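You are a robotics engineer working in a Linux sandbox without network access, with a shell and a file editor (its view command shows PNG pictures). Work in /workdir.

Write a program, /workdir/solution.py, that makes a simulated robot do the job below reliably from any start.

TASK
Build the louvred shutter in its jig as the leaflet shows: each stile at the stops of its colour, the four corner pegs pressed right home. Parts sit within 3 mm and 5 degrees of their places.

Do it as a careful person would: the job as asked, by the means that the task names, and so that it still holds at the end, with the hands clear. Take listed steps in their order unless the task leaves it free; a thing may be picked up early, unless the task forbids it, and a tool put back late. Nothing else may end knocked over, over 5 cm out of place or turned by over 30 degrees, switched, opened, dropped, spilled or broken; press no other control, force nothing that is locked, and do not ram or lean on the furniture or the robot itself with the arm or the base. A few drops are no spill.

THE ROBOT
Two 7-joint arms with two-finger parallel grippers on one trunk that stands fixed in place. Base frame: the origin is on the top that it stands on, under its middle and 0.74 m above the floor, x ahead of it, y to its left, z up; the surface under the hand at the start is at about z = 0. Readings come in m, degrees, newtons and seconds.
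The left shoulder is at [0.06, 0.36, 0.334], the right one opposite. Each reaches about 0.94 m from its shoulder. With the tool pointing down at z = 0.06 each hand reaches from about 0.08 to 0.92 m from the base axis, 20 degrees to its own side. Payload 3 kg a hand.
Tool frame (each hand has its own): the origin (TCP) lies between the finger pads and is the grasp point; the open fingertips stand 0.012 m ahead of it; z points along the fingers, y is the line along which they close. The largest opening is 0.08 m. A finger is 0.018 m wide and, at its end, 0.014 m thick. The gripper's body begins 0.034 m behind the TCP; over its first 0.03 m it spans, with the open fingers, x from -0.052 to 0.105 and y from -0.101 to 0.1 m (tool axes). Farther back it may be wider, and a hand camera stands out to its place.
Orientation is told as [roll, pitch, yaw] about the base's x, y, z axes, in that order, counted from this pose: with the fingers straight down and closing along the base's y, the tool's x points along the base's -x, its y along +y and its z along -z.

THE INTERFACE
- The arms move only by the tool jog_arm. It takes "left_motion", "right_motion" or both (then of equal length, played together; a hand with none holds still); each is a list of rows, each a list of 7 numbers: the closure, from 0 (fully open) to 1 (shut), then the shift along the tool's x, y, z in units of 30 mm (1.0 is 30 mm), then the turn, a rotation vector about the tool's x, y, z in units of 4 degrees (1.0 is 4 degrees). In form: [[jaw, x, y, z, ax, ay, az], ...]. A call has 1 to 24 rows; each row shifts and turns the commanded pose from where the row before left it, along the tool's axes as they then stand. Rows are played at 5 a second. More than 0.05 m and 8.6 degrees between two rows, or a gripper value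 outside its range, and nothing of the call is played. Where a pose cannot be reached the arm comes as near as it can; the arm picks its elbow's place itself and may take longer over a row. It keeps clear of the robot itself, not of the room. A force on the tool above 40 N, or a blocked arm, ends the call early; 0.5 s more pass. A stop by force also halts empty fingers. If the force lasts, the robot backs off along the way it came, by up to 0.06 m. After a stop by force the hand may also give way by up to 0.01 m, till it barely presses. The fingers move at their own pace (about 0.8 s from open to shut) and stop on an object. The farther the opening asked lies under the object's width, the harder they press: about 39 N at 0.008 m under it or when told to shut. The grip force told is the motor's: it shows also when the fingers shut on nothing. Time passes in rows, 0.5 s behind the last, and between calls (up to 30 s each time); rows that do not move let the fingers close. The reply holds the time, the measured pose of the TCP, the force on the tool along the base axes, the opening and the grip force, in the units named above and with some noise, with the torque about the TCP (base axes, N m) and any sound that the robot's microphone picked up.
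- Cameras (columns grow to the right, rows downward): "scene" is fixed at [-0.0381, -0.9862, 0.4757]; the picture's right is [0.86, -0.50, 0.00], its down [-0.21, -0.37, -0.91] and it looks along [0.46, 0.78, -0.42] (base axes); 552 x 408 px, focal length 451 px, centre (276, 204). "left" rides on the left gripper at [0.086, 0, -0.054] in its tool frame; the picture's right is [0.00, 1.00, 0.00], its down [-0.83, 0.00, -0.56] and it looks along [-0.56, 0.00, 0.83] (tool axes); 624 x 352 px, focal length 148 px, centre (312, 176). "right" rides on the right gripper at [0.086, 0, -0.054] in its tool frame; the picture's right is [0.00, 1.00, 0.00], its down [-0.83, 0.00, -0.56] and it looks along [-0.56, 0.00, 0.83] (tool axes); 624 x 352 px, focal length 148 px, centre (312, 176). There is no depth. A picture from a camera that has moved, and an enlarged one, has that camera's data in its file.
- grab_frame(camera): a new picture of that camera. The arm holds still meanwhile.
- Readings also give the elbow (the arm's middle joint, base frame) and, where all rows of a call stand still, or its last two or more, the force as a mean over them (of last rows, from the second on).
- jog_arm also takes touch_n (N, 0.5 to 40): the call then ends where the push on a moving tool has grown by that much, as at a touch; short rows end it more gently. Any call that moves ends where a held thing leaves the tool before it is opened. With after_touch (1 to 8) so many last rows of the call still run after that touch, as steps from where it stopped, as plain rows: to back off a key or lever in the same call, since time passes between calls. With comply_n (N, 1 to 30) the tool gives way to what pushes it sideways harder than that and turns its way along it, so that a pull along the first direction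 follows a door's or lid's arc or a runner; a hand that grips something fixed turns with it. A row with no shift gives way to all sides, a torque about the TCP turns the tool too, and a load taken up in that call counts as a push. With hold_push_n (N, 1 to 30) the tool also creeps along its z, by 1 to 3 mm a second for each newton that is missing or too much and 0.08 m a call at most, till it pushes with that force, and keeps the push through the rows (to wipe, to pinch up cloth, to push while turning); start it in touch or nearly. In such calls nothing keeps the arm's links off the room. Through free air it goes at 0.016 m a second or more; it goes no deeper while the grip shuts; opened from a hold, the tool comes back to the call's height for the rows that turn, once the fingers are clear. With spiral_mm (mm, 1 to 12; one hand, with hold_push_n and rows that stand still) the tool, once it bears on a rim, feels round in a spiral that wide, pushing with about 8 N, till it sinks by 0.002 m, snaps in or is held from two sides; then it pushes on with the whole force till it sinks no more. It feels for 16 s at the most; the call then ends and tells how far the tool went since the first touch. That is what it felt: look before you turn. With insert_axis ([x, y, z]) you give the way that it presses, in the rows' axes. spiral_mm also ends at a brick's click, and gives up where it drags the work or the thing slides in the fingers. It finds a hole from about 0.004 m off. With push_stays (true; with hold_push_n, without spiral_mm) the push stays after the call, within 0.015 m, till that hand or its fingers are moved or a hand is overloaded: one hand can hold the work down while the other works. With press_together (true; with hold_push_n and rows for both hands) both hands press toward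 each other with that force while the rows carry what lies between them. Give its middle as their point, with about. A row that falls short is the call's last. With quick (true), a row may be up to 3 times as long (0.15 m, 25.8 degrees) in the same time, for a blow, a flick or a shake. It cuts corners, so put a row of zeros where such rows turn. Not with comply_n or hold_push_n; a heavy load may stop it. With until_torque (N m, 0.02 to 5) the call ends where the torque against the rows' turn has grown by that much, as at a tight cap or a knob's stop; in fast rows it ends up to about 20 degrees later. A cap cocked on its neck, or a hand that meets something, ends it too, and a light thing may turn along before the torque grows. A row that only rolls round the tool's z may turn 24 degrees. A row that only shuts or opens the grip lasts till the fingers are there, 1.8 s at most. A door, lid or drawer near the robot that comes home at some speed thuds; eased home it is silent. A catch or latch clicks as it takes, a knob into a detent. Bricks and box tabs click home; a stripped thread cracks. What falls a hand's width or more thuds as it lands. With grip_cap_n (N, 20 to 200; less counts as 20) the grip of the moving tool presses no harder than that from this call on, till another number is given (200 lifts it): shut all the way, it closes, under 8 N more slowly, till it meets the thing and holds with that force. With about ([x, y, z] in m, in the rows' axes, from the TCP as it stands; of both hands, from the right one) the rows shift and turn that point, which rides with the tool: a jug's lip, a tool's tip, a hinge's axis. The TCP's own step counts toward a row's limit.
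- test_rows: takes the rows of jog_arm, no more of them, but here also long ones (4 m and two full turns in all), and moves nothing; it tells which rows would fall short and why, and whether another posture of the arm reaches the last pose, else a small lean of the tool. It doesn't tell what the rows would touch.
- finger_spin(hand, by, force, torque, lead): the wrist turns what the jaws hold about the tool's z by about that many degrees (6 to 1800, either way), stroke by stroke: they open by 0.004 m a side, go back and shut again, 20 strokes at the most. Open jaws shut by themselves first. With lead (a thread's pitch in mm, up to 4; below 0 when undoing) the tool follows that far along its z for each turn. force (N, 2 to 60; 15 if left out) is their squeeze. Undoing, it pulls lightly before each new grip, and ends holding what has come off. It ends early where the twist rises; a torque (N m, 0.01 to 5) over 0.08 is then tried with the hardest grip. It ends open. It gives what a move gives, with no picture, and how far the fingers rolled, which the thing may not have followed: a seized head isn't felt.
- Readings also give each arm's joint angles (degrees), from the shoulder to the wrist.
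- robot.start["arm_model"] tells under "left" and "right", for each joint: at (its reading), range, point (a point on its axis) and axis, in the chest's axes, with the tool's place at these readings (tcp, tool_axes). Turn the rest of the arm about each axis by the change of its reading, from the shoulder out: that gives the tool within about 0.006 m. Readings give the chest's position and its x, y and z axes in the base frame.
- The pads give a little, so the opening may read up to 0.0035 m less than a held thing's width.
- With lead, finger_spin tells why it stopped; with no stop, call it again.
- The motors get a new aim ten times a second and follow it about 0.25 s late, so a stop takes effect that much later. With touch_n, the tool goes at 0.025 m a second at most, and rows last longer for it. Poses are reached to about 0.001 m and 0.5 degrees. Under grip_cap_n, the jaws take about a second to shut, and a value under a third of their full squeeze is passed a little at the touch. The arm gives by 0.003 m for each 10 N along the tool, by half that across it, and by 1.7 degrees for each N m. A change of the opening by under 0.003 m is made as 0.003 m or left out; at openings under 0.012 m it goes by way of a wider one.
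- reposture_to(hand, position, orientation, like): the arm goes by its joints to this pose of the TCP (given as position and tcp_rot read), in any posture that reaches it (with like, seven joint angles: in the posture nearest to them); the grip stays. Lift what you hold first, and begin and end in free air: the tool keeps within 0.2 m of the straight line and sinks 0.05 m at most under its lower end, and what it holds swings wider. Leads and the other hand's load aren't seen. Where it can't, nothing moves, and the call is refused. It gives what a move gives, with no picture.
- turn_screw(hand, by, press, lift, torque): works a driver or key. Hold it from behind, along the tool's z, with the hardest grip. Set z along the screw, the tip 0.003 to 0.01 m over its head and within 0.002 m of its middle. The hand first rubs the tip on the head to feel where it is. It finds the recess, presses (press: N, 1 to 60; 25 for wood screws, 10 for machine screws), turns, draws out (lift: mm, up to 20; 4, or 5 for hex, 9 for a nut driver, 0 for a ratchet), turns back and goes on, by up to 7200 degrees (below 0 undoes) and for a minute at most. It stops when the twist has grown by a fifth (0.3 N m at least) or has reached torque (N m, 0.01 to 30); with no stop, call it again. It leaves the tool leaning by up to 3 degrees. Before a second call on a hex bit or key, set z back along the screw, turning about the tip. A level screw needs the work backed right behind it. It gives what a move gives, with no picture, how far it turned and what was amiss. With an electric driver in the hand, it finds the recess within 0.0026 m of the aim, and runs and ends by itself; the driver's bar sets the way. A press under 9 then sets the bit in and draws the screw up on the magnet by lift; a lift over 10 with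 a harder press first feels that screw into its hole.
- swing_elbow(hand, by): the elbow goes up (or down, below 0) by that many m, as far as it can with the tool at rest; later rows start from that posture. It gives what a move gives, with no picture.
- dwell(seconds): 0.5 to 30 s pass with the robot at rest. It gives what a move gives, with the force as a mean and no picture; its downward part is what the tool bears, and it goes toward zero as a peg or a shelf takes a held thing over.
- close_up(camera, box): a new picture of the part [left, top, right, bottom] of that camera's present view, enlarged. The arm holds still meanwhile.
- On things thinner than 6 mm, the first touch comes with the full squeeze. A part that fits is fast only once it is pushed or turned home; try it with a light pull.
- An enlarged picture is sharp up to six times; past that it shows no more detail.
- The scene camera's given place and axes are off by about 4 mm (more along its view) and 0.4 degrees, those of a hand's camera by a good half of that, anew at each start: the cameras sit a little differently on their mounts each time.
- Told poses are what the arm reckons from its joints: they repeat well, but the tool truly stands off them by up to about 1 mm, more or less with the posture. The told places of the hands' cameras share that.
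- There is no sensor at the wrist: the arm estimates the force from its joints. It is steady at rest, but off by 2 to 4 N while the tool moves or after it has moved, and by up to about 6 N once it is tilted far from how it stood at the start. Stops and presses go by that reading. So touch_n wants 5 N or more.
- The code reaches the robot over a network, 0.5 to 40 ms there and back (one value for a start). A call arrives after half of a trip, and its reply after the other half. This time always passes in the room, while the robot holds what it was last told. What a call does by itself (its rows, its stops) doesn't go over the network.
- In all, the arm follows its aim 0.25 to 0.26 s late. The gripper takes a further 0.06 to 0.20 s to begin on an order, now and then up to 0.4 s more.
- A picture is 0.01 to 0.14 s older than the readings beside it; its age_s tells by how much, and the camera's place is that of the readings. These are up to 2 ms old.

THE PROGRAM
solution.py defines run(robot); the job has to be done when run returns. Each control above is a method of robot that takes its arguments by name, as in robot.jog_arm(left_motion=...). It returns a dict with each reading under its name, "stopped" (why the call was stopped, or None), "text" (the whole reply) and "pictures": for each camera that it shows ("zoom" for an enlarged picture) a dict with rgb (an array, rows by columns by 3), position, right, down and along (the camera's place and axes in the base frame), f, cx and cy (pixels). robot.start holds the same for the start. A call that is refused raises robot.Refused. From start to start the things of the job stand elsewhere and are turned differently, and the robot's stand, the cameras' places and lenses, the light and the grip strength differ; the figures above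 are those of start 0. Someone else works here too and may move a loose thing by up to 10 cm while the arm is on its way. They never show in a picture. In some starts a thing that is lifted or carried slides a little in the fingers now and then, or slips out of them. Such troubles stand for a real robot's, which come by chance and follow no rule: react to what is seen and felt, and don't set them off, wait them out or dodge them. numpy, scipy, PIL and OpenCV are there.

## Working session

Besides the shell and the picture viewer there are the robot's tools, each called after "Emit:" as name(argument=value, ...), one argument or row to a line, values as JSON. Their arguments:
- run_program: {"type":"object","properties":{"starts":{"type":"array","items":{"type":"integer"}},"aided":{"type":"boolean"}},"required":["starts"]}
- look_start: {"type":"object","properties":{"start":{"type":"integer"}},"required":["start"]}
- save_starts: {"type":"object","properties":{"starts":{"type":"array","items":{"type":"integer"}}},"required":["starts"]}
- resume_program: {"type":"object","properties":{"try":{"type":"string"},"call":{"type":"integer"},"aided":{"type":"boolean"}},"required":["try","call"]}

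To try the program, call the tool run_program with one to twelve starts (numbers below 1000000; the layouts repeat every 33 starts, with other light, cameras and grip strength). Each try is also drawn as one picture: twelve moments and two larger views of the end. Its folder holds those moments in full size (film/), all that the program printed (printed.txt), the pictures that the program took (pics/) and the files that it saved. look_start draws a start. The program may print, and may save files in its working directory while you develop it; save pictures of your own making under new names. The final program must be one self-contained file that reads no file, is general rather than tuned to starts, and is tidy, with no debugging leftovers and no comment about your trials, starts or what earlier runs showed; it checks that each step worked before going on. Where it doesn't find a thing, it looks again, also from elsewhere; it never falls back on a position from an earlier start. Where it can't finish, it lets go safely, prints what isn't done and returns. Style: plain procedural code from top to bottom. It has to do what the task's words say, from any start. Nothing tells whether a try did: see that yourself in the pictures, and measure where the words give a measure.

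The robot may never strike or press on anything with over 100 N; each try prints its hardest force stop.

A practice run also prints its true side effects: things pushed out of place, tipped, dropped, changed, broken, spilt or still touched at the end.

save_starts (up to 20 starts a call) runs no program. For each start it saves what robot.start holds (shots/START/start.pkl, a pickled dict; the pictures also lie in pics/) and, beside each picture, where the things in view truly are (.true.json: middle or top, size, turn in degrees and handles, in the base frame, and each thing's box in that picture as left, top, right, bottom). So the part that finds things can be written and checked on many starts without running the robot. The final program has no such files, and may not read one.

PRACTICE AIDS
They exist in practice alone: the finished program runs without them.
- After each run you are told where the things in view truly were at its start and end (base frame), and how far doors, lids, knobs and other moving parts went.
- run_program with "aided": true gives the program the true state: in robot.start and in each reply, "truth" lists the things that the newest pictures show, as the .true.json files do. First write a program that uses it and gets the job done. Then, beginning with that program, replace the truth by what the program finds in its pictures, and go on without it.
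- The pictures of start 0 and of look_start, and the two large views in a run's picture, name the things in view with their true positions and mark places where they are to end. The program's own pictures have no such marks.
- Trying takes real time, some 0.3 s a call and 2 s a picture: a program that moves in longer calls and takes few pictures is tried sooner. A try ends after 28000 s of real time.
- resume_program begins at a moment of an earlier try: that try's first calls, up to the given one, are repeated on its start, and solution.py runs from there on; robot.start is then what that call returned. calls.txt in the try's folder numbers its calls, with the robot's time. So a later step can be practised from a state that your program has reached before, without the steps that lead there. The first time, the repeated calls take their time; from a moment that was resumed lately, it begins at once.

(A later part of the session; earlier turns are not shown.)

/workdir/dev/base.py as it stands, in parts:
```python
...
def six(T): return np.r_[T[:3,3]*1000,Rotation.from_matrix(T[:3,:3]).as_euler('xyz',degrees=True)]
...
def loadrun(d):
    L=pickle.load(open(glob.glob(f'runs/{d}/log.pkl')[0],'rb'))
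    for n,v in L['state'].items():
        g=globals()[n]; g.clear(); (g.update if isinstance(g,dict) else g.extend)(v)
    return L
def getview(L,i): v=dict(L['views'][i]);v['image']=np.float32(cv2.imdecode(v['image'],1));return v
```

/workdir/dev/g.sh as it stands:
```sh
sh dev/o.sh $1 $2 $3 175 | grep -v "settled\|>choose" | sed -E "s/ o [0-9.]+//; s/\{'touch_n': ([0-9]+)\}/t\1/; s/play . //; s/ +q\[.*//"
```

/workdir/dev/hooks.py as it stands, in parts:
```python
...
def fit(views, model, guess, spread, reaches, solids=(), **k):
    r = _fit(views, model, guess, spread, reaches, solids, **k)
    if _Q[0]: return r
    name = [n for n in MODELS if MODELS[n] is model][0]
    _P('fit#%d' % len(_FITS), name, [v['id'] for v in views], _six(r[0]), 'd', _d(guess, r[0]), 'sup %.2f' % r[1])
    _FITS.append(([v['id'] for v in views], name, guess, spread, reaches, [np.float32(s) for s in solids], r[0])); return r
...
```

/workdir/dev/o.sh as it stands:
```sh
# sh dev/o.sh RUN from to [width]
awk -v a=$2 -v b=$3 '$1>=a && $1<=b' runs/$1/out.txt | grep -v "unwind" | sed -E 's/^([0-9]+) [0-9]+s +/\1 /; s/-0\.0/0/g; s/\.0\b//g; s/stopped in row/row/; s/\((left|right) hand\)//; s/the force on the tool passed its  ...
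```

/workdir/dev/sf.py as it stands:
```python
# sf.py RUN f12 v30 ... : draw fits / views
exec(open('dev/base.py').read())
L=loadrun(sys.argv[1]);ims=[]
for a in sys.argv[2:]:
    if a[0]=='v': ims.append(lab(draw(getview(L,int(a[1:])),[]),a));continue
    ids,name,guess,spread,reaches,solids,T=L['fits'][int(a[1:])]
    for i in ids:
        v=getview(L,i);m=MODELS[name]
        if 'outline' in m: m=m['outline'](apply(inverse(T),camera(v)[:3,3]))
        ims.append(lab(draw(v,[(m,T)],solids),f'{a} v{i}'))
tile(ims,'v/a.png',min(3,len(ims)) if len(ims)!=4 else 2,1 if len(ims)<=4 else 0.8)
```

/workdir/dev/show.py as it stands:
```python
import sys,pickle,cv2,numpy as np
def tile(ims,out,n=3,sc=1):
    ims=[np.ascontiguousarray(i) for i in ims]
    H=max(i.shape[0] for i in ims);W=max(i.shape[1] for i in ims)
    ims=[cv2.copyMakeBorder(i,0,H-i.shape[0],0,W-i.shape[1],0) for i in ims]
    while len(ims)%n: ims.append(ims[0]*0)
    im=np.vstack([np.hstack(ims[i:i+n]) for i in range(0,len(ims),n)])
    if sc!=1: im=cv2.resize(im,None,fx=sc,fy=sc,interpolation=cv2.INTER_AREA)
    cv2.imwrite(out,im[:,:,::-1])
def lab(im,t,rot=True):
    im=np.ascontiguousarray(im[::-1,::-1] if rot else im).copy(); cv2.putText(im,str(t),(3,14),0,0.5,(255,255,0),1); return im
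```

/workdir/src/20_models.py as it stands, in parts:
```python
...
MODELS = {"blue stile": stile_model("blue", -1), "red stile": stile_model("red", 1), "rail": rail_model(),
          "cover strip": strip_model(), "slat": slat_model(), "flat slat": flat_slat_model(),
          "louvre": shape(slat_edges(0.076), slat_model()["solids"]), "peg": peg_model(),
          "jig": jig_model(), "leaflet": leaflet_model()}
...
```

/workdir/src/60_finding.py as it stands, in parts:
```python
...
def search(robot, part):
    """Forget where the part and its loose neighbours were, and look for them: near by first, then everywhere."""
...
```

```bash
cd /workdir && sh dev/g.sh 021_start26 93 175; sed -n 207,212p runs/021_start31/calls.txt | cut -c1-400
```

```text
93 fit#38 slat [93] [289 -315.6 8.3 0 0 0.1] d (0 1.4 0.3 0 0 0.1) sup 0.95
93 <survey None
93 >install  0
93 <choose_grip <left,[0 0 31.4 0 6 0],[0 0 0 0 0 0]>
93 >pick  left blue stile[340.2 260.5 -0.5 0 0 1.4] [0 0 31.4 0 6 0]
94 7 [420 -520 320 0 15 0] err (0.1 0.1 -0.5 0.1 0.3 0) F [-0.9, 0, -0.9]   
95 15 [340.2 260.5 70 0 6 1.4] err (-0.9 0.9 0.2 0 -0.1 0.1) F [1.8, 0.3, 1.3]
97 fit#39 blue stile [96, 97] [339 259.9 -0.5 0 0 0.7] d (-1.2 -0.6 0 0 0 -0.6) sup 0.09
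97 fit#40 blue stile [96, 97] [328.5 260 -0.5 0 0 1] d (-4.2 -0.4 0.1 0 0 -0.4) sup 0.11
97 fit#41 blue stile [96, 97] [349.7 260.2 -0.5 0 0 0.9] d (2 -0.6 0 0 0 -0.5) sup 0.16
97 fit#42 blue stile [96, 97] [324.8 259.2 -0.5 0 0 0.3] d (-0.4 -0.9 0.1 0 0 -1.1) sup 0.15
97 fit#43 blue stile [96, 97] [354.8 259.5 -0.3 0 0 0.4] d (-0.4 -1.4 0.2 0 0 -0.9) sup 0.10
97 <pick False
98 9 [344.4 260.6 109.8 0 6 1.4] err (-0.8 0.4 -0.1 0 -0.1 0.1) F [0.5, -0.6, -0.7]   
98 >search  blue stile[340.2 260.5 -0.5 0 0 1.4]
98 >survey  <<left,0.3402,0.2605>,<left,0.4202,0.1605>,<left,0.3200,0.4000>,<left,0.4600,0.4200>,<right,0.3000,-0.3800>,<right,0.5500,-0.3800>>
99 10 [419.3 260.8 307.7 0 34 0] err (-1 0.3 0.3 -0.1 0 0.2) F [-0.7, -0.1, -0.3]   
101 fit#44 blue stile [101] [288.9 281.7 -0.1 0 0 1.5] d (-1.3 0.2 -0.1 0 0 1.5) sup 0.98
102 fit#45 red stile [102] [304.8 345.7 -0.1 0 0 5.2] d (0 -0.7 -0.1 0 0 0.2) sup 0.92
102 <survey None
102 <search None
102 <choose_grip <left,[0 0 32.5 0 22 0],[0 0 0 0 0 0]>
102 >pick  left blue stile[288.9 281.7 -0.1 0 0 1.5] [0 0 32.5 0 22 0]
103 11 [288.9 281.7 70 0 22 1.5] err (-0.8 0 0.3 -0.1 -0.1 0) F [0.8, 1.2, 0.1]   
105 fit#46 blue stile [104, 105] [289 281.5 -0.4 0 0 1.5] d (0.1 -0.3 -0.2 0 0 0) sup 0.96
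106 8 [289 281.5 53.1 0 22 1.5] err (-0.9 0.6 0 -0.1 -0.1 -0.1) F [-0.4, 0.3, 0.5] t12  
109 9 [289 281.5 32.1 0 22 1.5] err (0.3 -0.1 0.6 -0.1 -0.1 -0.1) F [0.2, 0.6, -0.2] t12  
110 4 [289 281.5 32.1 0 22 1.5] err (0.4 -0.1 0.6 0 0.1 -0.1) F [0.2, 1.1, 0.4]   
111 11 [289 281.5 82.5 0 22 1.5] err (0.5 -0.6 0 0.1 -0.3 0.1) F [0.3, -1.3, -5.3]   
111 <pick True
111 >place  left blue stile[289.4 280.9 49.4 0.1 -0.4 1.7] [97 0 12 0 0 -90] [0 0 0 0 0 0]
113 26 [431.8 30.1 130.8 0 22.1 -89.9] err (0.6 -0.7 -0.1 0.1 0.2 0.4) F [-0.9, -0.1, -2.5]
115 fit#47 blue stile [114, 115] [432.4 28.7 94.4 0.2 -6.5 -91.1] d (0.1 -1.1 -3.2 -6.6 -0.3 -1.7) sup 0.33
115 fit#48 blue stile [114, 115] [432.4 32.1 94.3 0.2 -8.8 -91] d (0.2 -5.2 -3.3 -8.9 -0.3 -1.6) sup 0.52
115 fit#49 blue stile [114, 115] [432.1 19.9 95.3 0.1 -8.2 -91] d (-0.2 -2.4 -2.4 -8.3 -0.2 -1.6) sup 0.13
115 fit#50 blue stile [114, 115] [432 43 95.1 -0.1 -0.6 -89.9] d (-0.1 -1.8 -2.6 -0.7 -0.1 -0.5) sup 0.20
115 fit#51 blue stile [114, 115] [432 17.1 95.3 -0.1 -1.8 -88.9] d (-0.4 2.2 -2.3 -1.9 -0.1 0.5) sup 0.29
115 fit#52 blue stile [114, 115] [432.1 22.3 94.3 0.1 -11.5 -90.4] d (-0.2 -4.7 -3.5 -6.6 -0.3 -1) sup 0.40
115 fit#53 blue stile [114, 115] [432 29.7 91.6 0 -12 -89.9] d (-0.2 -4.7 -5.5 -7.1 -0.3 -0.5) sup 0.45
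115 fit#54 blue stile [114, 115] [432.2 24.6 94.1 0.1 -7.3 -91.1] d (-0.1 5.1 -4.3 -2.4 -0.3 -1.7) sup 0.44
115 fit#55 blue stile [114, 115] [432 37.1 89.4 0 -13.7 -89.7] d (-0.2 -4.8 -7.1 -8.8 -0.2 -0.3) sup 0.40
115 fit#56 blue stile [114, 115] [432 16.1 95.9 -0.1 -7.2 -89.7] d (-0.5 4.1 -3.1 -2.3 -0.1 -0.3) sup 0.28
115 fit#57 blue stile [114, 115] [432.2 28.7 95 0 -2.2 -90.7] d (-0.1 -4 -2.8 -7.3 -0.2 -1.3) sup 0.33
115 fit#58 blue stile [114, 115] [431.8 41.4 98.6 -0.2 3.1 -89.4] d (-0.4 1.2 0.1 -2 0 0) sup 0.29
115 fit#59 blue stile [114, 115] [432.3 23.1 95 0.1 -5.3 -91.4] d (-0.1 -2.2 -2.2 -10.4 -0.2 -2) sup 0.36
115 fit#60 blue stile [114, 115] [432 48.6 97.3 -0.2 1.7 -89.8] d (-0.1 0.9 -1.8 -3.4 0 -0.3) sup 0.18
115 fit#61 blue stile [114, 115] [432 14.8 96.1 0 -0.1 -90.2] d (-0.4 -2.9 -0.4 -5.2 -0.2 -0.8) sup 0.30
115 fit#62 blue stile [114, 115] [432.1 24.7 93.6 0 -7.2 -89.8] d (-0.2 0.7 -4.4 2.7 -0.2 -0.4) sup 0.43
115 fit#63 blue stile [114, 115] [432.1 32.5 92.5 0 -8.2 -90] d (-0.2 1.1 -4.3 1.7 -0.2 -0.6) sup 0.46
115 fit#64 blue stile [114, 115] [432.1 21.2 94.4 0.1 -10.8 -90.5] d (-0.3 4.5 -5 -0.9 -0.3 -1.1) sup 0.25
115 fit#65 blue stile [114, 115] [431.9 35.3 90.9 0 -16.9 -90] d (-0.3 -3.6 -4.6 -7 -0.3 -0.6) sup 0.33
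115 fit#66 blue stile [114, 115] [432.1 14.5 95.7 0.2 -10.3 -90.5] d (-0.4 5.2 -5 -0.4 -0.5 -1.1) sup 0.19
115 fit#67 blue stile [114, 115] [431.8 35.1 97.4 -0.1 5.2 -89.1] d (-0.5 -0.5 -0.8 -4.9 -0.2 0.3) sup 0.22
115 fit#68 blue stile [114, 115] [431.8 41.5 98.3 -0.2 3.4 -89.4] d (-0.4 -1.4 -1.3 -6.7 -0.1 0.1) sup 0.27
115 fit#69 blue stile [114, 115] [431.8 25.4 96.6 -0.1 6.3 -88.9] d (-0.5 -2.8 -0.3 -3.8 -0.2 0.5) sup 0.22
115 fit#70 blue stile [114, 115] [431.9 47.6 100.8 -0.1 10.6 -89.6] d (-0.2 -2.7 0 0.5 0 -0.2) sup 0.31
115 fit#71 blue stile [114, 115] [431.9 20.4 96.6 0 8.3 -88.4] d (-0.5 -0.4 1 -1.7 -0.2 1) sup 0.19
115 >dip_in  left blue stile[432.4 32.1 94.3 0.2 -8.8 -91] [432.1 30.4 11.8 0 0 -89.8] [1. 0. 0.]
116 7 [429.8 22.8 106.7 0 34 -88.3] err (0.4 -0.3 -0.2 0 -0.2 0.1) F [1.6, -0.5, -0.7]   
118 11 [429.8 22.8 87.4 0 34 -88.3] err (-0.1 -0.1 0.7 0 -0.2 0.1) F [2.7, -2.1, -0.4] t8  
118 >touch_off  left [429.8 22.8 87.4 0 34 -88.3] [ 0. -1.  0.]
123 <touch_off 0.0025
124 9 [429.8 21.9 79 -0.1 31 -88.4] err (-0.3 -0.5 -0.1 0 0.5 0) F [1.1, -2.3, -1.5] t8  
127 12 [429.8 22.6 56.3 -0.1 31 -88.4] err (-0.2 0.4 16.8 0 -0.1 -0.2) F [0.9, -1.7, -0.9] t8 row 5 : TOUCH 
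127 <dip_in [432.1 30.9 11.8 0 0 -89.8]
128 13 [432.3 22.6 46.3 -0.1 31 -88.4] err (-2.3 0.5 26.9 0 -0.1 -0.3) F [0.1, -2.5, -1.9] t8 row 3 : TOUCH 
129 6 [432.3 20.6 71.7 -0.1 31 -88.4] err (-1.2 2.3 1.1 0.1 0.3 -0.5) F [-7.1, 9.2, 6.2]   
131 6 [434.3 23 71.7 -0.1 31 -88.4] err (-2.4 -0.1 1.1 0.1 0.2 -0.8) F [-6.1, 3.6, 4.5]   
134 13 [431.4 23 46.3 -0.1 31 -88.4] err (-0.8 -0.1 26.4 0.1 0.2 -0.2) F [-1.2, 0.2, 1.1] t8 row 3 : TOUCH 
135 6 [431.4 21 71.2 -0.1 31 -88.4] err (-0.6 2.1 1.3 0 0.1 -0.2) F [-5.4, 5.9, 6.4]   
137 6 [433.4 23.2 71.2 -0.1 31 -88.4] err (-1.6 0.2 1 -0.1 0.1 -0.6) F [-6.5, 2.4, 5.5]   
140 13 [431.4 23.2 46.3 -0.1 31 -88.4] err (-0.1 0.3 25.9 -0.1 0.1 -0.3) F [-0.3, 0.5, 1.9] t8 row 4 : TOUCH 
141 6 [431.4 21.2 70.7 -0.1 31 -88.4] err (-0.3 2.2 1.4 0.1 -0.2 -0.2) F [-2.3, 7.7, 7.3]   
143 6 [433.4 23.5 70.7 -0.1 31 -88.4] err (-1.3 -0.2 1.6 0.1 -0.1 -0.4) F [-6.4, 3.4, 6.3]   
146 13 [431.4 23.5 46.3 -0.1 31 -88.4] err (-0.4 -0.2 25.8 0.1 0 0) F [-2.1, 1, 0.8] t8 row 3 : TOUCH 
147 20 [432.3 22.7 133.3 -0.1 31 -88.4] err (1.1 0 -0.2 -0.2 -0.4 1.1) F [0.3, -1.7, -2.9]
149 fit#72 blue stile [148, 149] [432.9 27 94.9 0.1 -6.4 -87.8] d (-0.3 -3.8 -2.6 -6.2 0.1 0.8) sup 0.95
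149 >dip_in  left blue stile[432.9 27 94.9 0.1 -6.4 -87.8] [432.1 30.4 11.8 0 0 -89.8] [1. 0. 0.]
150 7 [430 22.4 108.6 0.4 40.2 -88.9] err (1.2 -0.4 -0.6 -0.2 -0.5 0.9) F [2.7, -1, -1.7]   
152 11 [430 22.4 89.3 0.4 40.2 -88.9] err (0.2 -0.1 -0.1 -0.1 -0.1 0.3) F [0.8, -2.2, -2.1] t8  
152 >touch_off  left [430 22.4 89.3 0.4 40.2 -88.9] [ 0. -1.  0.]
157 <touch_off 0.0026
158 9 [430 21.5 80.9 0.3 37.2 -89] err (0.8 -0.1 0.3 0.2 -0.1 0.3) F [1.5, -3, -0.1] t8  
162 12 [430 22.2 58.2 0.3 37.2 -89] err (-0.3 -0.1 0.2 -0.1 0 -0.1) F [0.6, -3.4, -0.9] t8  
162 >touch_off  left [430 22.2 58.2 0.3 37.2 -89] [1. 0. 0.]
168 <touch_off 0.0029
169 <dip_in [432.3 30.8 11.8 0 0 -89.8]
170 8 [432.7 22.2 48.2 0.3 37.2 -89] err (0 -0.1 0.8 -0.3 0 -0.2) F [0, -1.8, 1.1] t8 row 8 : TOUCH 
172 4 [433.9 22.1 49 0.3 36.9 -89.2] err (0.3 -0.2 0.3 0 -0.1 -0.2) F [0.5, -1.9, 1.1]   
173 9 [434 -1.9 81 0.3 36.9 -89.2] err (-0.7 -0.2 0.1 0 0 -0.1) F [1.1, -1.4, 0.3]   
173 <place True
173 >sits  left blue stile[431.8 30.4 11.8 0 0 -89.8] [97 0 12 0 0 -90]
174 17 [448.1 30.9 142.9 0 22 0] err (-0.5 0.2 0.4 0 0 -0.1) F [-0.9, -1.5, 0.1]
207 301.5 s jog_arm
208 302.6 s jog_arm
209 304.9 s jog_arm
210 305.9 s jog_arm
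211 306.8 s jog_arm
212 308.9 s jog_arm
```

```bash
cd /workdir && grep -h "<touch_off" runs/021_*/out.txt | awk '{printf "%s ", $NF}'; echo; cat dev/base.py dev/refit.py; cat src/30_vision.py
```

```text
0.0025 0.0026 0.0029 0.0021 0.0029 0.0025 0.0021 0.0015 0.0030 0.0026 0.0006 0.0025 0.0034 0.0027 0.0025 0.0031 0.0029 0.0032 0.0033 0.0025 0.0024 0.0035 0.0028 0.0025 0.0025 
import os;os.environ['OPENBLAS_NUM_THREADS']='1'
import cv2,numpy as np,pickle,time,json
from scipy.spatial.transform import Rotation
np.set_printoptions(precision=2,suppress=True,linewidth=170)
exec(open('dev/show.py').read())
import glob
for _f in sorted(glob.glob('src/*.py')): exec(compile(open(_f).read(),_f,'exec'))
MOUNT.update(left=np.eye(4),right=np.eye(4))
def six(T): return np.r_[T[:3,3]*1000,Rotation.from_matrix(T[:3,:3]).as_euler('xyz',degrees=True)]
def mkview(z):
    T=np.eye(4);T[:3,:3]=Rotation.from_matrix(np.c_[z['right'],z['down'],z['along']]).as_matrix();T[:3,3]=z['position']
    tool=np.eye(4);tool[:3,3],tool[:3,:3]=z['tool']
    return dict(told=T,hand=z['hand'],f=z['f'],centre=np.array([z['cx'],z['cy']])-0.5,image=cv2.GaussianBlur(z['rgb'].astype(np.float32),(0,0),0.7),tool=tool,opening=z['opening'],tag=z['tag'])
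def draw(view,items,solids=(),k=1):
    im=cv2.resize(view['image'].clip(0,255).astype(np.uint8),None,fx=k,fy=k,interpolation=cv2.INTER_CUBIC)
    for model,pose in items:
        P=apply(pose,model['points']);s=in_sight(view,P,placed(model['solids'],pose)+list(solids))
        for u,v in (project(view,P[s])+0.5)*k-0.5: cv2.circle(im,(int(u*16),int(v*16)),14,(0,255,255),-1,cv2.LINE_AA,4)
    return im
def load(s,run='006'): return [mkview(z) for z in pickle.load(open(f'runs/{run}_start{s}/log.pkl','rb'))]
def loadrun(d):
    L=pickle.load(open(glob.glob(f'runs/{d}/log.pkl')[0],'rb'))
    for n,v in L['state'].items():
        g=globals()[n]; g.clear(); (g.update if isinstance(g,dict) else g.extend)(v)
    return L
def getview(L,i): v=dict(L['views'][i]);v['image']=np.float32(cv2.imdecode(v['image'],1));return v
exec(open('dev/base.py').read())
import re
for r in sys.argv[1:]:
    L=loadrun(r);old={}
    for l in open(f'runs/{r}/out.txt'):
        m=re.search(r'fit#(\d+) [a-z ]+ \[.*sup ([\d.]+)',l)
        if m: old[int(m.group(1))]=float(m.group(2))
    out=[];S={}
    for n,(ids,name,guess,spread,reaches,solids,T) in enumerate(L['fits']):
        if guess is None or n not in old or n<2: continue
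        V=[getview(L,i) for i in ids]
        ms=[m for m in (match_edges(v,MODELS[name],T,list(solids),reaches[-1]) for v in V) if m]
        s=support(ms,T)
        if old[n]>0.6: S.setdefault(name,[]).append((old[n],s))
        if abs(s-old[n])>0.17 and max(s,old[n])>0.4: out.append(f'f{n} {name} {old[n]:.2f}>{s:.2f}({sum(m["crosswise"].sum() for m in ms)})')
    print(r,'; '.join(out));print('  ',{k:np.mean(v,0).round(2).tolist() for k,v in S.items()})
# ---------------------------------------------------------------- fitting models to pictures

def camera(view):
    return view["told"] @ MOUNT[view["hand"]]


def pixels(view, points):
    """Array coordinates of points that are given in the camera's frame."""
    return points[..., :2] / np.maximum(points[..., 2:], 1e-4) * view["f"] + view["centre"]


def project(view, points):
    return pixels(view, apply(inverse(camera(view)), points))


def unproject(view, spots, z):
    """Where the rays through these pixels meet the level z."""
    eye = camera(view)
    flat = (np.atleast_2d(spots) - view["centre"]) / view["f"]
    rays = np.c_[flat, np.ones(len(flat))] @ eye[:3, :3].T
    return eye[:3, 3] + rays * ((z - eye[2, 3]) / np.minimum(rays[:, 2:], -1e-3))


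def sample(image, spots):
    spots = spots.astype(np.float32)
    return cv2.remap(image, spots[..., 0], spots[..., 1], cv2.INTER_LINEAR, borderMode=cv2.BORDER_REPLICATE)


def gripper_solids(opening, margin):
    solids = [block((-0.034, -0.105, -0.12), (0.034, 0.105, -0.036 + margin))]
    for pose in (np.eye(4), turn("z", 180)):
        inner, wide = opening / 2 - 0.0005, 0.0095 + margin
        solids += placed([block((-wide, inner, -0.011), (wide, opening / 2 + 0.015 + margin, 0.0115 + margin)),
                          block((-wide - 0.002, inner + 0.006, -0.05),
                                (wide + 0.002, opening / 2 + 0.028 + margin, -0.008))], pose)
    return solids


def in_sight(view, points, solids, border=4):
    """Which of these points of the base frame the picture shows."""
    eye = camera(view)
    local = apply(inverse(eye), points)
    spots = pixels(view, local)
    size = np.array(view["image"].shape[1::-1])
    shown = (local[:, 2] > 0.02) & (spots > border).all(1) & (spots < size - 1 - border).all(1)
    own = placed(gripper_solids(view["opening"], 0.002), view["tool"])
    shown[shown] = ~hidden(points[shown], eye[:3, 3], list(solids) + own)
    return shown


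def match_edges(view, model, pose, solids, reach):
    """For each visible edge point of the model, the colour steps near it in the picture (reach in m)."""
    if "outline" in model:
        model = model["outline"](apply(inverse(pose), camera(view)[:3, 3]))
    shown = np.flatnonzero(in_sight(view, apply(pose, model["points"]), placed(model["solids"], pose) + solids))
    if len(shown) < 3:
        return None
    relative = inverse(camera(view)) @ pose
    local = apply(relative, model["points"][shown])
    spots = pixels(view, local)
    scale = view["f"] / local[:, 2]
    along = pixels(view, local + 1e-4 * model["directions"][shown] @ relative[:3, :3].T) - spots
    length = np.linalg.norm(along, axis=1)
    along /= length[:, None] + 1e-12
    across = along[:, ::-1] * [1, -1]

    offsets = spots[None] - spots[:, None]
    crowded = ((np.abs((offsets * across[:, None]).sum(2)) < 3.0)
               & (np.abs((offsets * along[:, None]).sum(2)) < 18 * length[:, None])
               & (np.abs(along @ along.T) > 0.97)
               & (model["numbers"][shown][None] != model["numbers"][shown][:, None])).any(1)
    span = np.clip(reach * scale, 2.5, 45)
    steps = np.arange(-np.ceil(span.max()) - 2, np.ceil(span.max()) + 3)
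    line = spots[:, None] + steps[None, :, None] * across[:, None]
    profile = sum(sample(view["image"], line + k * along[:, None]) for k in (-1.2, 0, 1.2)) / 3
    slope = np.linalg.norm(profile[:, 2:] - profile[:, :-2], axis=2)
    before, here, after = slope[:, :-2], slope[:, 1:-1], slope[:, 2:]
    where = steps[2:-2] + 0.5 * (before - after) / np.minimum(before - 2 * here + after, -1e-6)
    strength = np.where((here > before) & (here >= after) & (np.abs(where) < span[:, None]), here, 0)
    best = np.argsort(-strength, axis=1)[:, :3]
    strength, where = np.take_along_axis(strength, best, 1), np.take_along_axis(where, best, 1)
    found = (strength > EDGE_STEP) & (strength > 0.25 * strength[:, :1])
    targets = np.where(found, (spots * across).sum(1)[:, None] + where, 1e4)
    weight = np.clip(strength / 25, 0.2, 1) * np.where(crowded, 0.1, 1.0)[:, None]
    weight *= np.clip(length / (0.6e-4 * scale), 0.1, 1)[:, None]
    lengthwise = pixels(view, local + 1e-4 * relative[:3, np.argmax(model.get("size", 0))]) - spots
    crosswise = np.abs((lengthwise * across).sum(1)) > 0.4 * np.linalg.norm(lengthwise, axis=1)
    return dict(view=view, points=model["points"][shown], across=across, targets=targets, weight=weight,
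                scale=scale, crosswise=crosswise)


def misfit(match, relative):
    """Signed pixel distances from the projected edge points to their candidate steps."""
    spots = pixels(match["view"], apply(relative, match["points"]))
    return (spots * match["across"]).sum(1)[:, None] - match["targets"]


def adjust(matches, relative, x, spread, width):
    """Robust least squares over x; relative(x, view) is the model's pose in that camera's frame."""
    for narrowing in (1.0, 0.7, 0.5, 0.4):
        normal = np.diag(1 / spread ** 2)
        pull = -x / spread ** 2
        for match in matches:
            errors = misfit(match, relative(x, match["view"]))
            soft = np.maximum(narrowing * width * match["scale"], 0.7)[:, None]
            weights = match["weight"] / (1 + (errors / soft) ** 2) ** 2
            choice = weights.argmax(1)[:, None]
            error = np.take_along_axis(errors, choice, 1)[:, 0]
            weight = np.take_along_axis(weights, choice, 1)[:, 0] / EDGE_NOISE ** 2
            slopes = np.array([misfit(match, relative(x + 1e-5 * unit, match["view"]))[:, 0] - errors[:, 0]
                               for unit in np.eye(len(x))]) / 1e-5
            normal += (slopes * weight) @ slopes.T
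            pull -= slopes @ (weight * error)
        x = x + np.linalg.solve(normal, pull)
    return x


def support(matches, pose):
    """The share of the visible edges that lie on a step of colour: lengthwise or crosswise, whichever is less."""
    if not matches:
        return 0.0
    hits = np.concatenate([np.abs(misfit(m, inverse(camera(m["view"])) @ pose)).min(1)
                           < np.maximum(1.2, 0.0003 * m["scale"]) for m in matches])
    crosswise = np.concatenate([m["crosswise"] for m in matches])
    return min([hits[group].mean() for group in (crosswise, ~crosswise) if group.sum() >= 8], default=0.0)


def fit(views, model, guess, spread, reaches, solids=()):
    """The model's pose near the guess, and its support. The spread (m, degrees) is in the model's axes."""
    spread = np.maximum(np.r_[spread[:3], np.radians(spread[3:])], 1e-6)
    x, matches = np.zeros(6), []
    for reach in reaches:
        matches = [match_edges(view, model, guess @ twist(x), list(solids), reach) for view in views]
        matches = [match for match in matches if match]
        x = adjust(matches, lambda x, view: inverse(camera(view)) @ guess @ twist(x), x, spread, reach)
    return guess @ twist(x), support(matches, guess @ twist(x))


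def ramp(values, low, high):
    return np.clip((values - low) / (high - low), 0, 1)


def colour_map(view, colour):
    """Per pixel: +1 where it has the colour, -1 where not, and 0 where the gripper is in the way."""
    if colour not in view:
        red, green, blue = np.moveaxis(view["image"], 2, 0)
        total = red + green + blue + 6
        warm, yellow, light = 100 * (red - green) / total, 100 * (green - blue) / total, total / np.percentile(total, 45)
        share = {"wood": ramp(warm + 3 * ramp(light, 1.15, 1.5), 6.5, 8.5) * ramp(warm, 22, 16) * ramp(light, 0.85, 1.1),
                 "pale": ramp(warm, -0.5, 1.5) * ramp(warm, 8.5, 6.5) * ramp(yellow, 1.5, 3) * ramp(light, 1.25, 1.6),
                 "peg": ramp(warm, 11, 14) * ramp(warm, 31, 26) * ramp(light, 1.4, 1.1),
                 "red": ramp(warm, 22, 28),
                 "blue": ramp(yellow, -8, -14),
                 "white": ramp(np.abs(warm), 5, 3) * ramp(light, 1.15, 1.45)}[colour]
        view[colour] = np.float32((2 * share - 1) * free_sight(view))
    return view[colour]


def free_sight(view):
    if "free" not in view:
        height, width = view["image"].shape[:2]
        spots = np.stack(np.meshgrid(np.arange(1.5, width, 4), np.arange(1.5, height, 4)), -1)
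        rays = np.c_[(spots.reshape(-1, 2) - view["centre"]) / view["f"], np.ones(spots.size // 2)]
        shown = in_sight(view, apply(camera(view), 0.3 * rays), [], 0).reshape(spots.shape[:2])
        view["free"] = cv2.resize(np.float32(shown), (width, height))
    return view["free"]


def scan(views, model, area, yaws, cell=0.002, count=4, level=0.0):
    """The poses at which the model's colours fit best, with their scores; area is (x0, x1, y0, y1)."""
    found = []
    for yaw in yaws:
        frame = turn("z", yaw)
        rim = apply(inverse(frame), corners(area[::2], area[1::2], 0))[:, :2]
        margin = np.abs([probe[3:] for probe in model["probes"]]).max(0).reshape(2, 2).max(1) + 2 * cell
        origin, pad = rim.min(0), np.ceil(margin / cell).astype(int)
        size = np.ceil((rim.max(0) - origin) / cell).astype(int) + 1
        sums, score = {}, np.zeros(size[::-1], np.float32)
        for colour, weight, z, x0, x1, y0, y1 in model["probes"]:
            if (colour, z) not in sums:
                plane = frame @ shift(*(origin - pad * cell), z + level)
                sums[colour, z] = cv2.integral(plan_view(views, colour, plane, cell, size + 2 * pad), sdepth=cv2.CV_32F)
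            low = np.floor(np.array([x0, y0]) / cell + 1).astype(int) + pad
            high = np.maximum(np.floor(np.array([x1, y1]) / cell + 1).astype(int) + pad, low + 1)
            for sign, column, row in ((1, *low), (1, *high), (-1, low[0], high[1]), (-1, high[0], low[1])):
                score += sign * weight / np.prod(high - low) * sums[colour, z][row:, column:][:size[1], :size[0]]
        score /= sum(abs(probe[1]) for probe in model["probes"])
        rows, columns = np.nonzero((score >= cv2.dilate(score, np.ones((9, 9)))) & (score > 0.1))
        for i in np.argsort(-score[rows, columns])[:4 * count]:
            pose = frame @ shift(*(origin + cell * np.array([columns[i], rows[i]])), level)
            if area[0] <= pose[0, 3] <= area[1] and area[2] <= pose[1, 3] <= area[3]:
                found.append((pose, float(score[rows[i], columns[i]])))
    best = []
    for pose, score in sorted(found, key=lambda item: -item[1]):
        if len(best) < count and not any(overlaps(model, pose, other) for other, _ in best):
            best.append((pose, score))
    return best


def plan_view(views, colour, plane, cell, size):
    """The pictures' mean colour map, laid onto a level grid."""
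    total, seen = 0, 0
    for view in views:
        lens = np.array([[view["f"], 0, view["centre"][0]], [0, view["f"], view["centre"][1]], [0, 0, 1]])
        mapping = lens @ (inverse(camera(view)) @ plane)[:3, [0, 1, 3]] * (cell, cell, 1)
        colours, free = (cv2.warpPerspective(layer, mapping, tuple(map(int, size)),
                                             flags=cv2.INTER_LINEAR | cv2.WARP_INVERSE_MAP)
                         for layer in (colour_map(view, colour), free_sight(view)))
        total, seen = total + colours, seen + free
    return total / np.maximum(seen, 1)


def overlaps(model, pose, other):
    """Whether two poses of a model stand for the same thing."""
    length, width, _ = model.get("size", (0.1, 0.1, 0))
    x, y, _ = apply(inverse(other), pose[:3, 3])
    return abs(x) < length / 2 + 0.008 and abs(y) < width / 2 + 0.008
```

```bash
cd /workdir && cat > dev/t4.py <<'E'
exec(open('dev/base.py').read())
L=loadrun('021_start26')
for n in (47,48,52,53,57):
    ids,name,guess,spread,reaches,solids,T=L['fits'][n]
    V=[getview(L,i) for i in ids]
    g=guess
    for k in range(4):
        t=time.time();g,s=fit(V,MODELS[name],g,spread,reaches,solids);print(n,k,six(g),round(s,2),round(time.time()-t,2))
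    for rr in ((0.02,0.014,0.009,0.005,0.003,0.0015,0.0007),(0.01,0.008,0.005,0.003,0.0015,0.0007)):
        g,s=fit(V,MODELS[name],guess,spread,rr,solids);print('   wide',six(g),round(s,2))
print(spread)
E
python3 dev/t4.py; python3 dev/sf.py 021_start26 f48
```

```text
47 0 [432.37  28.14  94.54   0.18  -6.22 -91.07] 0.4 0.04
47 1 [432.46  29.42  94.19   0.34  -6.93 -91.27] 0.4 0.04
47 2 [432.45  32.13  94.26   0.38  -8.76 -91.1 ] 0.55 0.04
47 3 [432.49  32.15  94.26   0.45  -8.8  -91.09] 0.54 0.04
   wide [432.13  28.14  92.22   0.27 -14.69 -89.82] 0.94
   wide [432.13  28.14  92.22   0.27 -14.69 -89.82] 0.94
48 0 [432.37  32.13  94.27   0.16  -8.79 -91.  ] 0.53 0.04
48 1 [432.37  32.13  94.29   0.23  -8.78 -91.09] 0.54 0.04
48 2 [432.4   32.14  94.28   0.29  -8.78 -91.09] 0.54 0.04
48 3 [432.43  32.13  94.27   0.34  -8.78 -91.09] 0.55 0.04
   wide [432.13  28.15  92.22   0.28 -14.69 -89.82] 0.94
   wide [432.13  28.15  92.22   0.28 -14.69 -89.82] 0.94
52 0 [432.1   22.64  94.29   0.12 -12.27 -90.31] 0.4 0.04
52 1 [432.07  23.    92.88   0.05 -12.95 -89.72] 0.4 0.04
52 2 [432.17  23.    92.94   0.21 -12.94 -89.62] 0.4 0.04
52 3 [432.27  23.04  92.95   0.37 -12.95 -89.6 ] 0.42 0.04
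   wide [432.13  28.14  92.23   0.27 -14.69 -89.82] 0.94
   wide [432.13  28.14  92.23   0.27 -14.69 -89.82] 0.94
53 0 [432.03  29.7   91.5    0.02 -12.03 -89.92] 0.49 0.04
53 1 [432.14  28.15  92.2    0.31 -14.7  -89.83] 0.94 0.04
53 2 [432.26  28.17  92.22   0.5  -14.7  -89.82] 0.94 0.04
53 3 [432.33  28.18  92.22   0.63 -14.7  -89.82] 0.96 0.04
   wide [432.13  28.15  92.23   0.27 -14.69 -89.82] 0.94
   wide [432.19  30.42  93.21   0.15 -11.16 -90.52] 0.64
57 0 [432.14  27.79  95.21   0.01  -3.98 -90.6 ] 0.3 0.04
57 1 [432.22  24.43  94.05   0.15  -7.25 -91.17] 0.42 0.04
57 2 [432.24  24.43  94.01   0.24  -7.22 -91.21] 0.44 0.04
57 3 [432.28  24.47  93.9    0.31  -7.19 -91.21] 0.44 0.04
   wide [432.21  30.41  93.15   0.17 -11.11 -90.52] 0.62
   wide [432.21  30.41  93.16   0.18 -11.11 -90.52] 0.62
[0.01 0.   0.01 0.5  5.   0.5 ]
```

View /workdir/v/a.png

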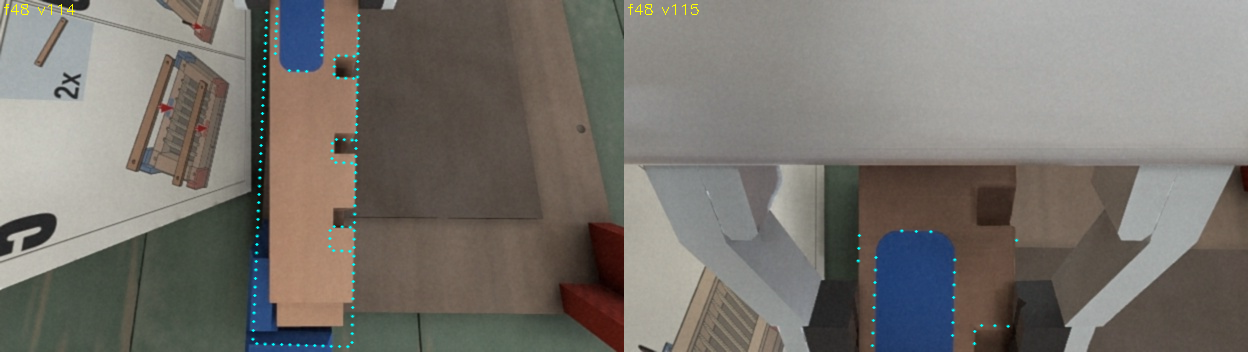

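```bash
cd /workdir && cat > dev/t5.py <<'E'
import re,glob,collections,numpy as np
S=collections.defaultdict(list)
for f in sorted(glob.glob('runs/0[12][901]_*/out.txt')):
    if not re.search('019|020|021',f): continue
    ctx=[];best={}
    for l in open(f):
        m=re.search(r'>(pick|place|sits|search|survey)',l)
        if m: c=m.group(1)
        m=re.search(r'fit#(\d+) ([a-z ]+) (\[[\d, ]*\]).*sup ([\d.]+)',l)
        if m and int(m.group(1))>5: 
            k=(c,m.group(2),m.group(3));best[k]=max(best.get(k,0),float(m.group(4)))
    for k,v in best.items(): S[k[:2]].append(v)
for k,v in sorted(S.items()):
    if k[0] in('pick','place','sits'): print(k,len(v),np.sort(v)[:9],np.median(v))
E
python3 dev/t5.py
```

```text
('pick', 'blue stile') 22 [0.16 0.16 0.64 0.69 0.85 0.86 0.87 0.88 0.89] 0.9
('pick', 'cover strip') 37 [0.02 1.   1.   1.   1.   1.   1.   1.   1.  ] 1.0
('pick', 'flat slat') 18 [0.58 0.65 0.74 0.75 0.81 0.85 0.86 0.86 0.88] 0.88
('pick', 'peg') 68 [0.67 0.88 0.88 0.88 0.88 0.9  0.92 0.92 0.92] 0.98
('pick', 'rail') 44 [0.15 0.78 0.78 0.79 0.79 0.81 0.81 0.81 0.82] 0.87
('pick', 'red stile') 19 [0.89 0.9  0.93 0.93 0.93 0.94 0.94 0.94 0.94] 0.94
('pick', 'slat') 132 [0.25 0.56 0.58 0.82 0.83 0.89 0.89 0.9  0.9 ] 0.98
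('place', 'blue stile') 153 [0. 0. 0. 0. 0. 0. 0. 0. 0.] 0.84
('place', 'cover strip') 98 [0.77 0.77 0.83 0.83 0.87 0.88 0.88 0.88 0.88] 1.0
('place', 'peg') 64 [0.75 0.92 0.93 0.93 0.95 0.95 0.95 0.97 0.97] 1.0
('place', 'rail') 62 [0.68 0.7  0.7  0.72 0.73 0.74 0.74 0.74 0.74] 0.915
('place', 'red stile') 147 [0.   0.   0.3  0.5  0.53 0.55 0.59 0.6  0.61] 0.74
('place', 'slat') 128 [0.71 0.75 0.75 0.75 0.8  0.81 0.82 0.82 0.82] 0.92
('sits', 'blue stile') 147 [0.31 0.4  0.51 0.52 0.56 0.59 0.61 0.61 0.62] 0.85
('sits', 'cover strip') 34 [0.91 0.95 0.96 0.96 0.96 0.97 1.   1.   1.  ] 1.0
('sits', 'louvre') 129 [0.15 0.17 0.18 0.19 0.83 0.83 0.85 0.85 0.85] 0.95
('sits', 'rail') 36 [0.93 0.94 0.94 0.95 0.95 0.96 0.96 0.97 0.97] 0.985
('sits', 'red stile') 147 [0.6  0.62 0.62 0.64 0.64 0.65 0.66 0.69 0.7 ] 0.81
```

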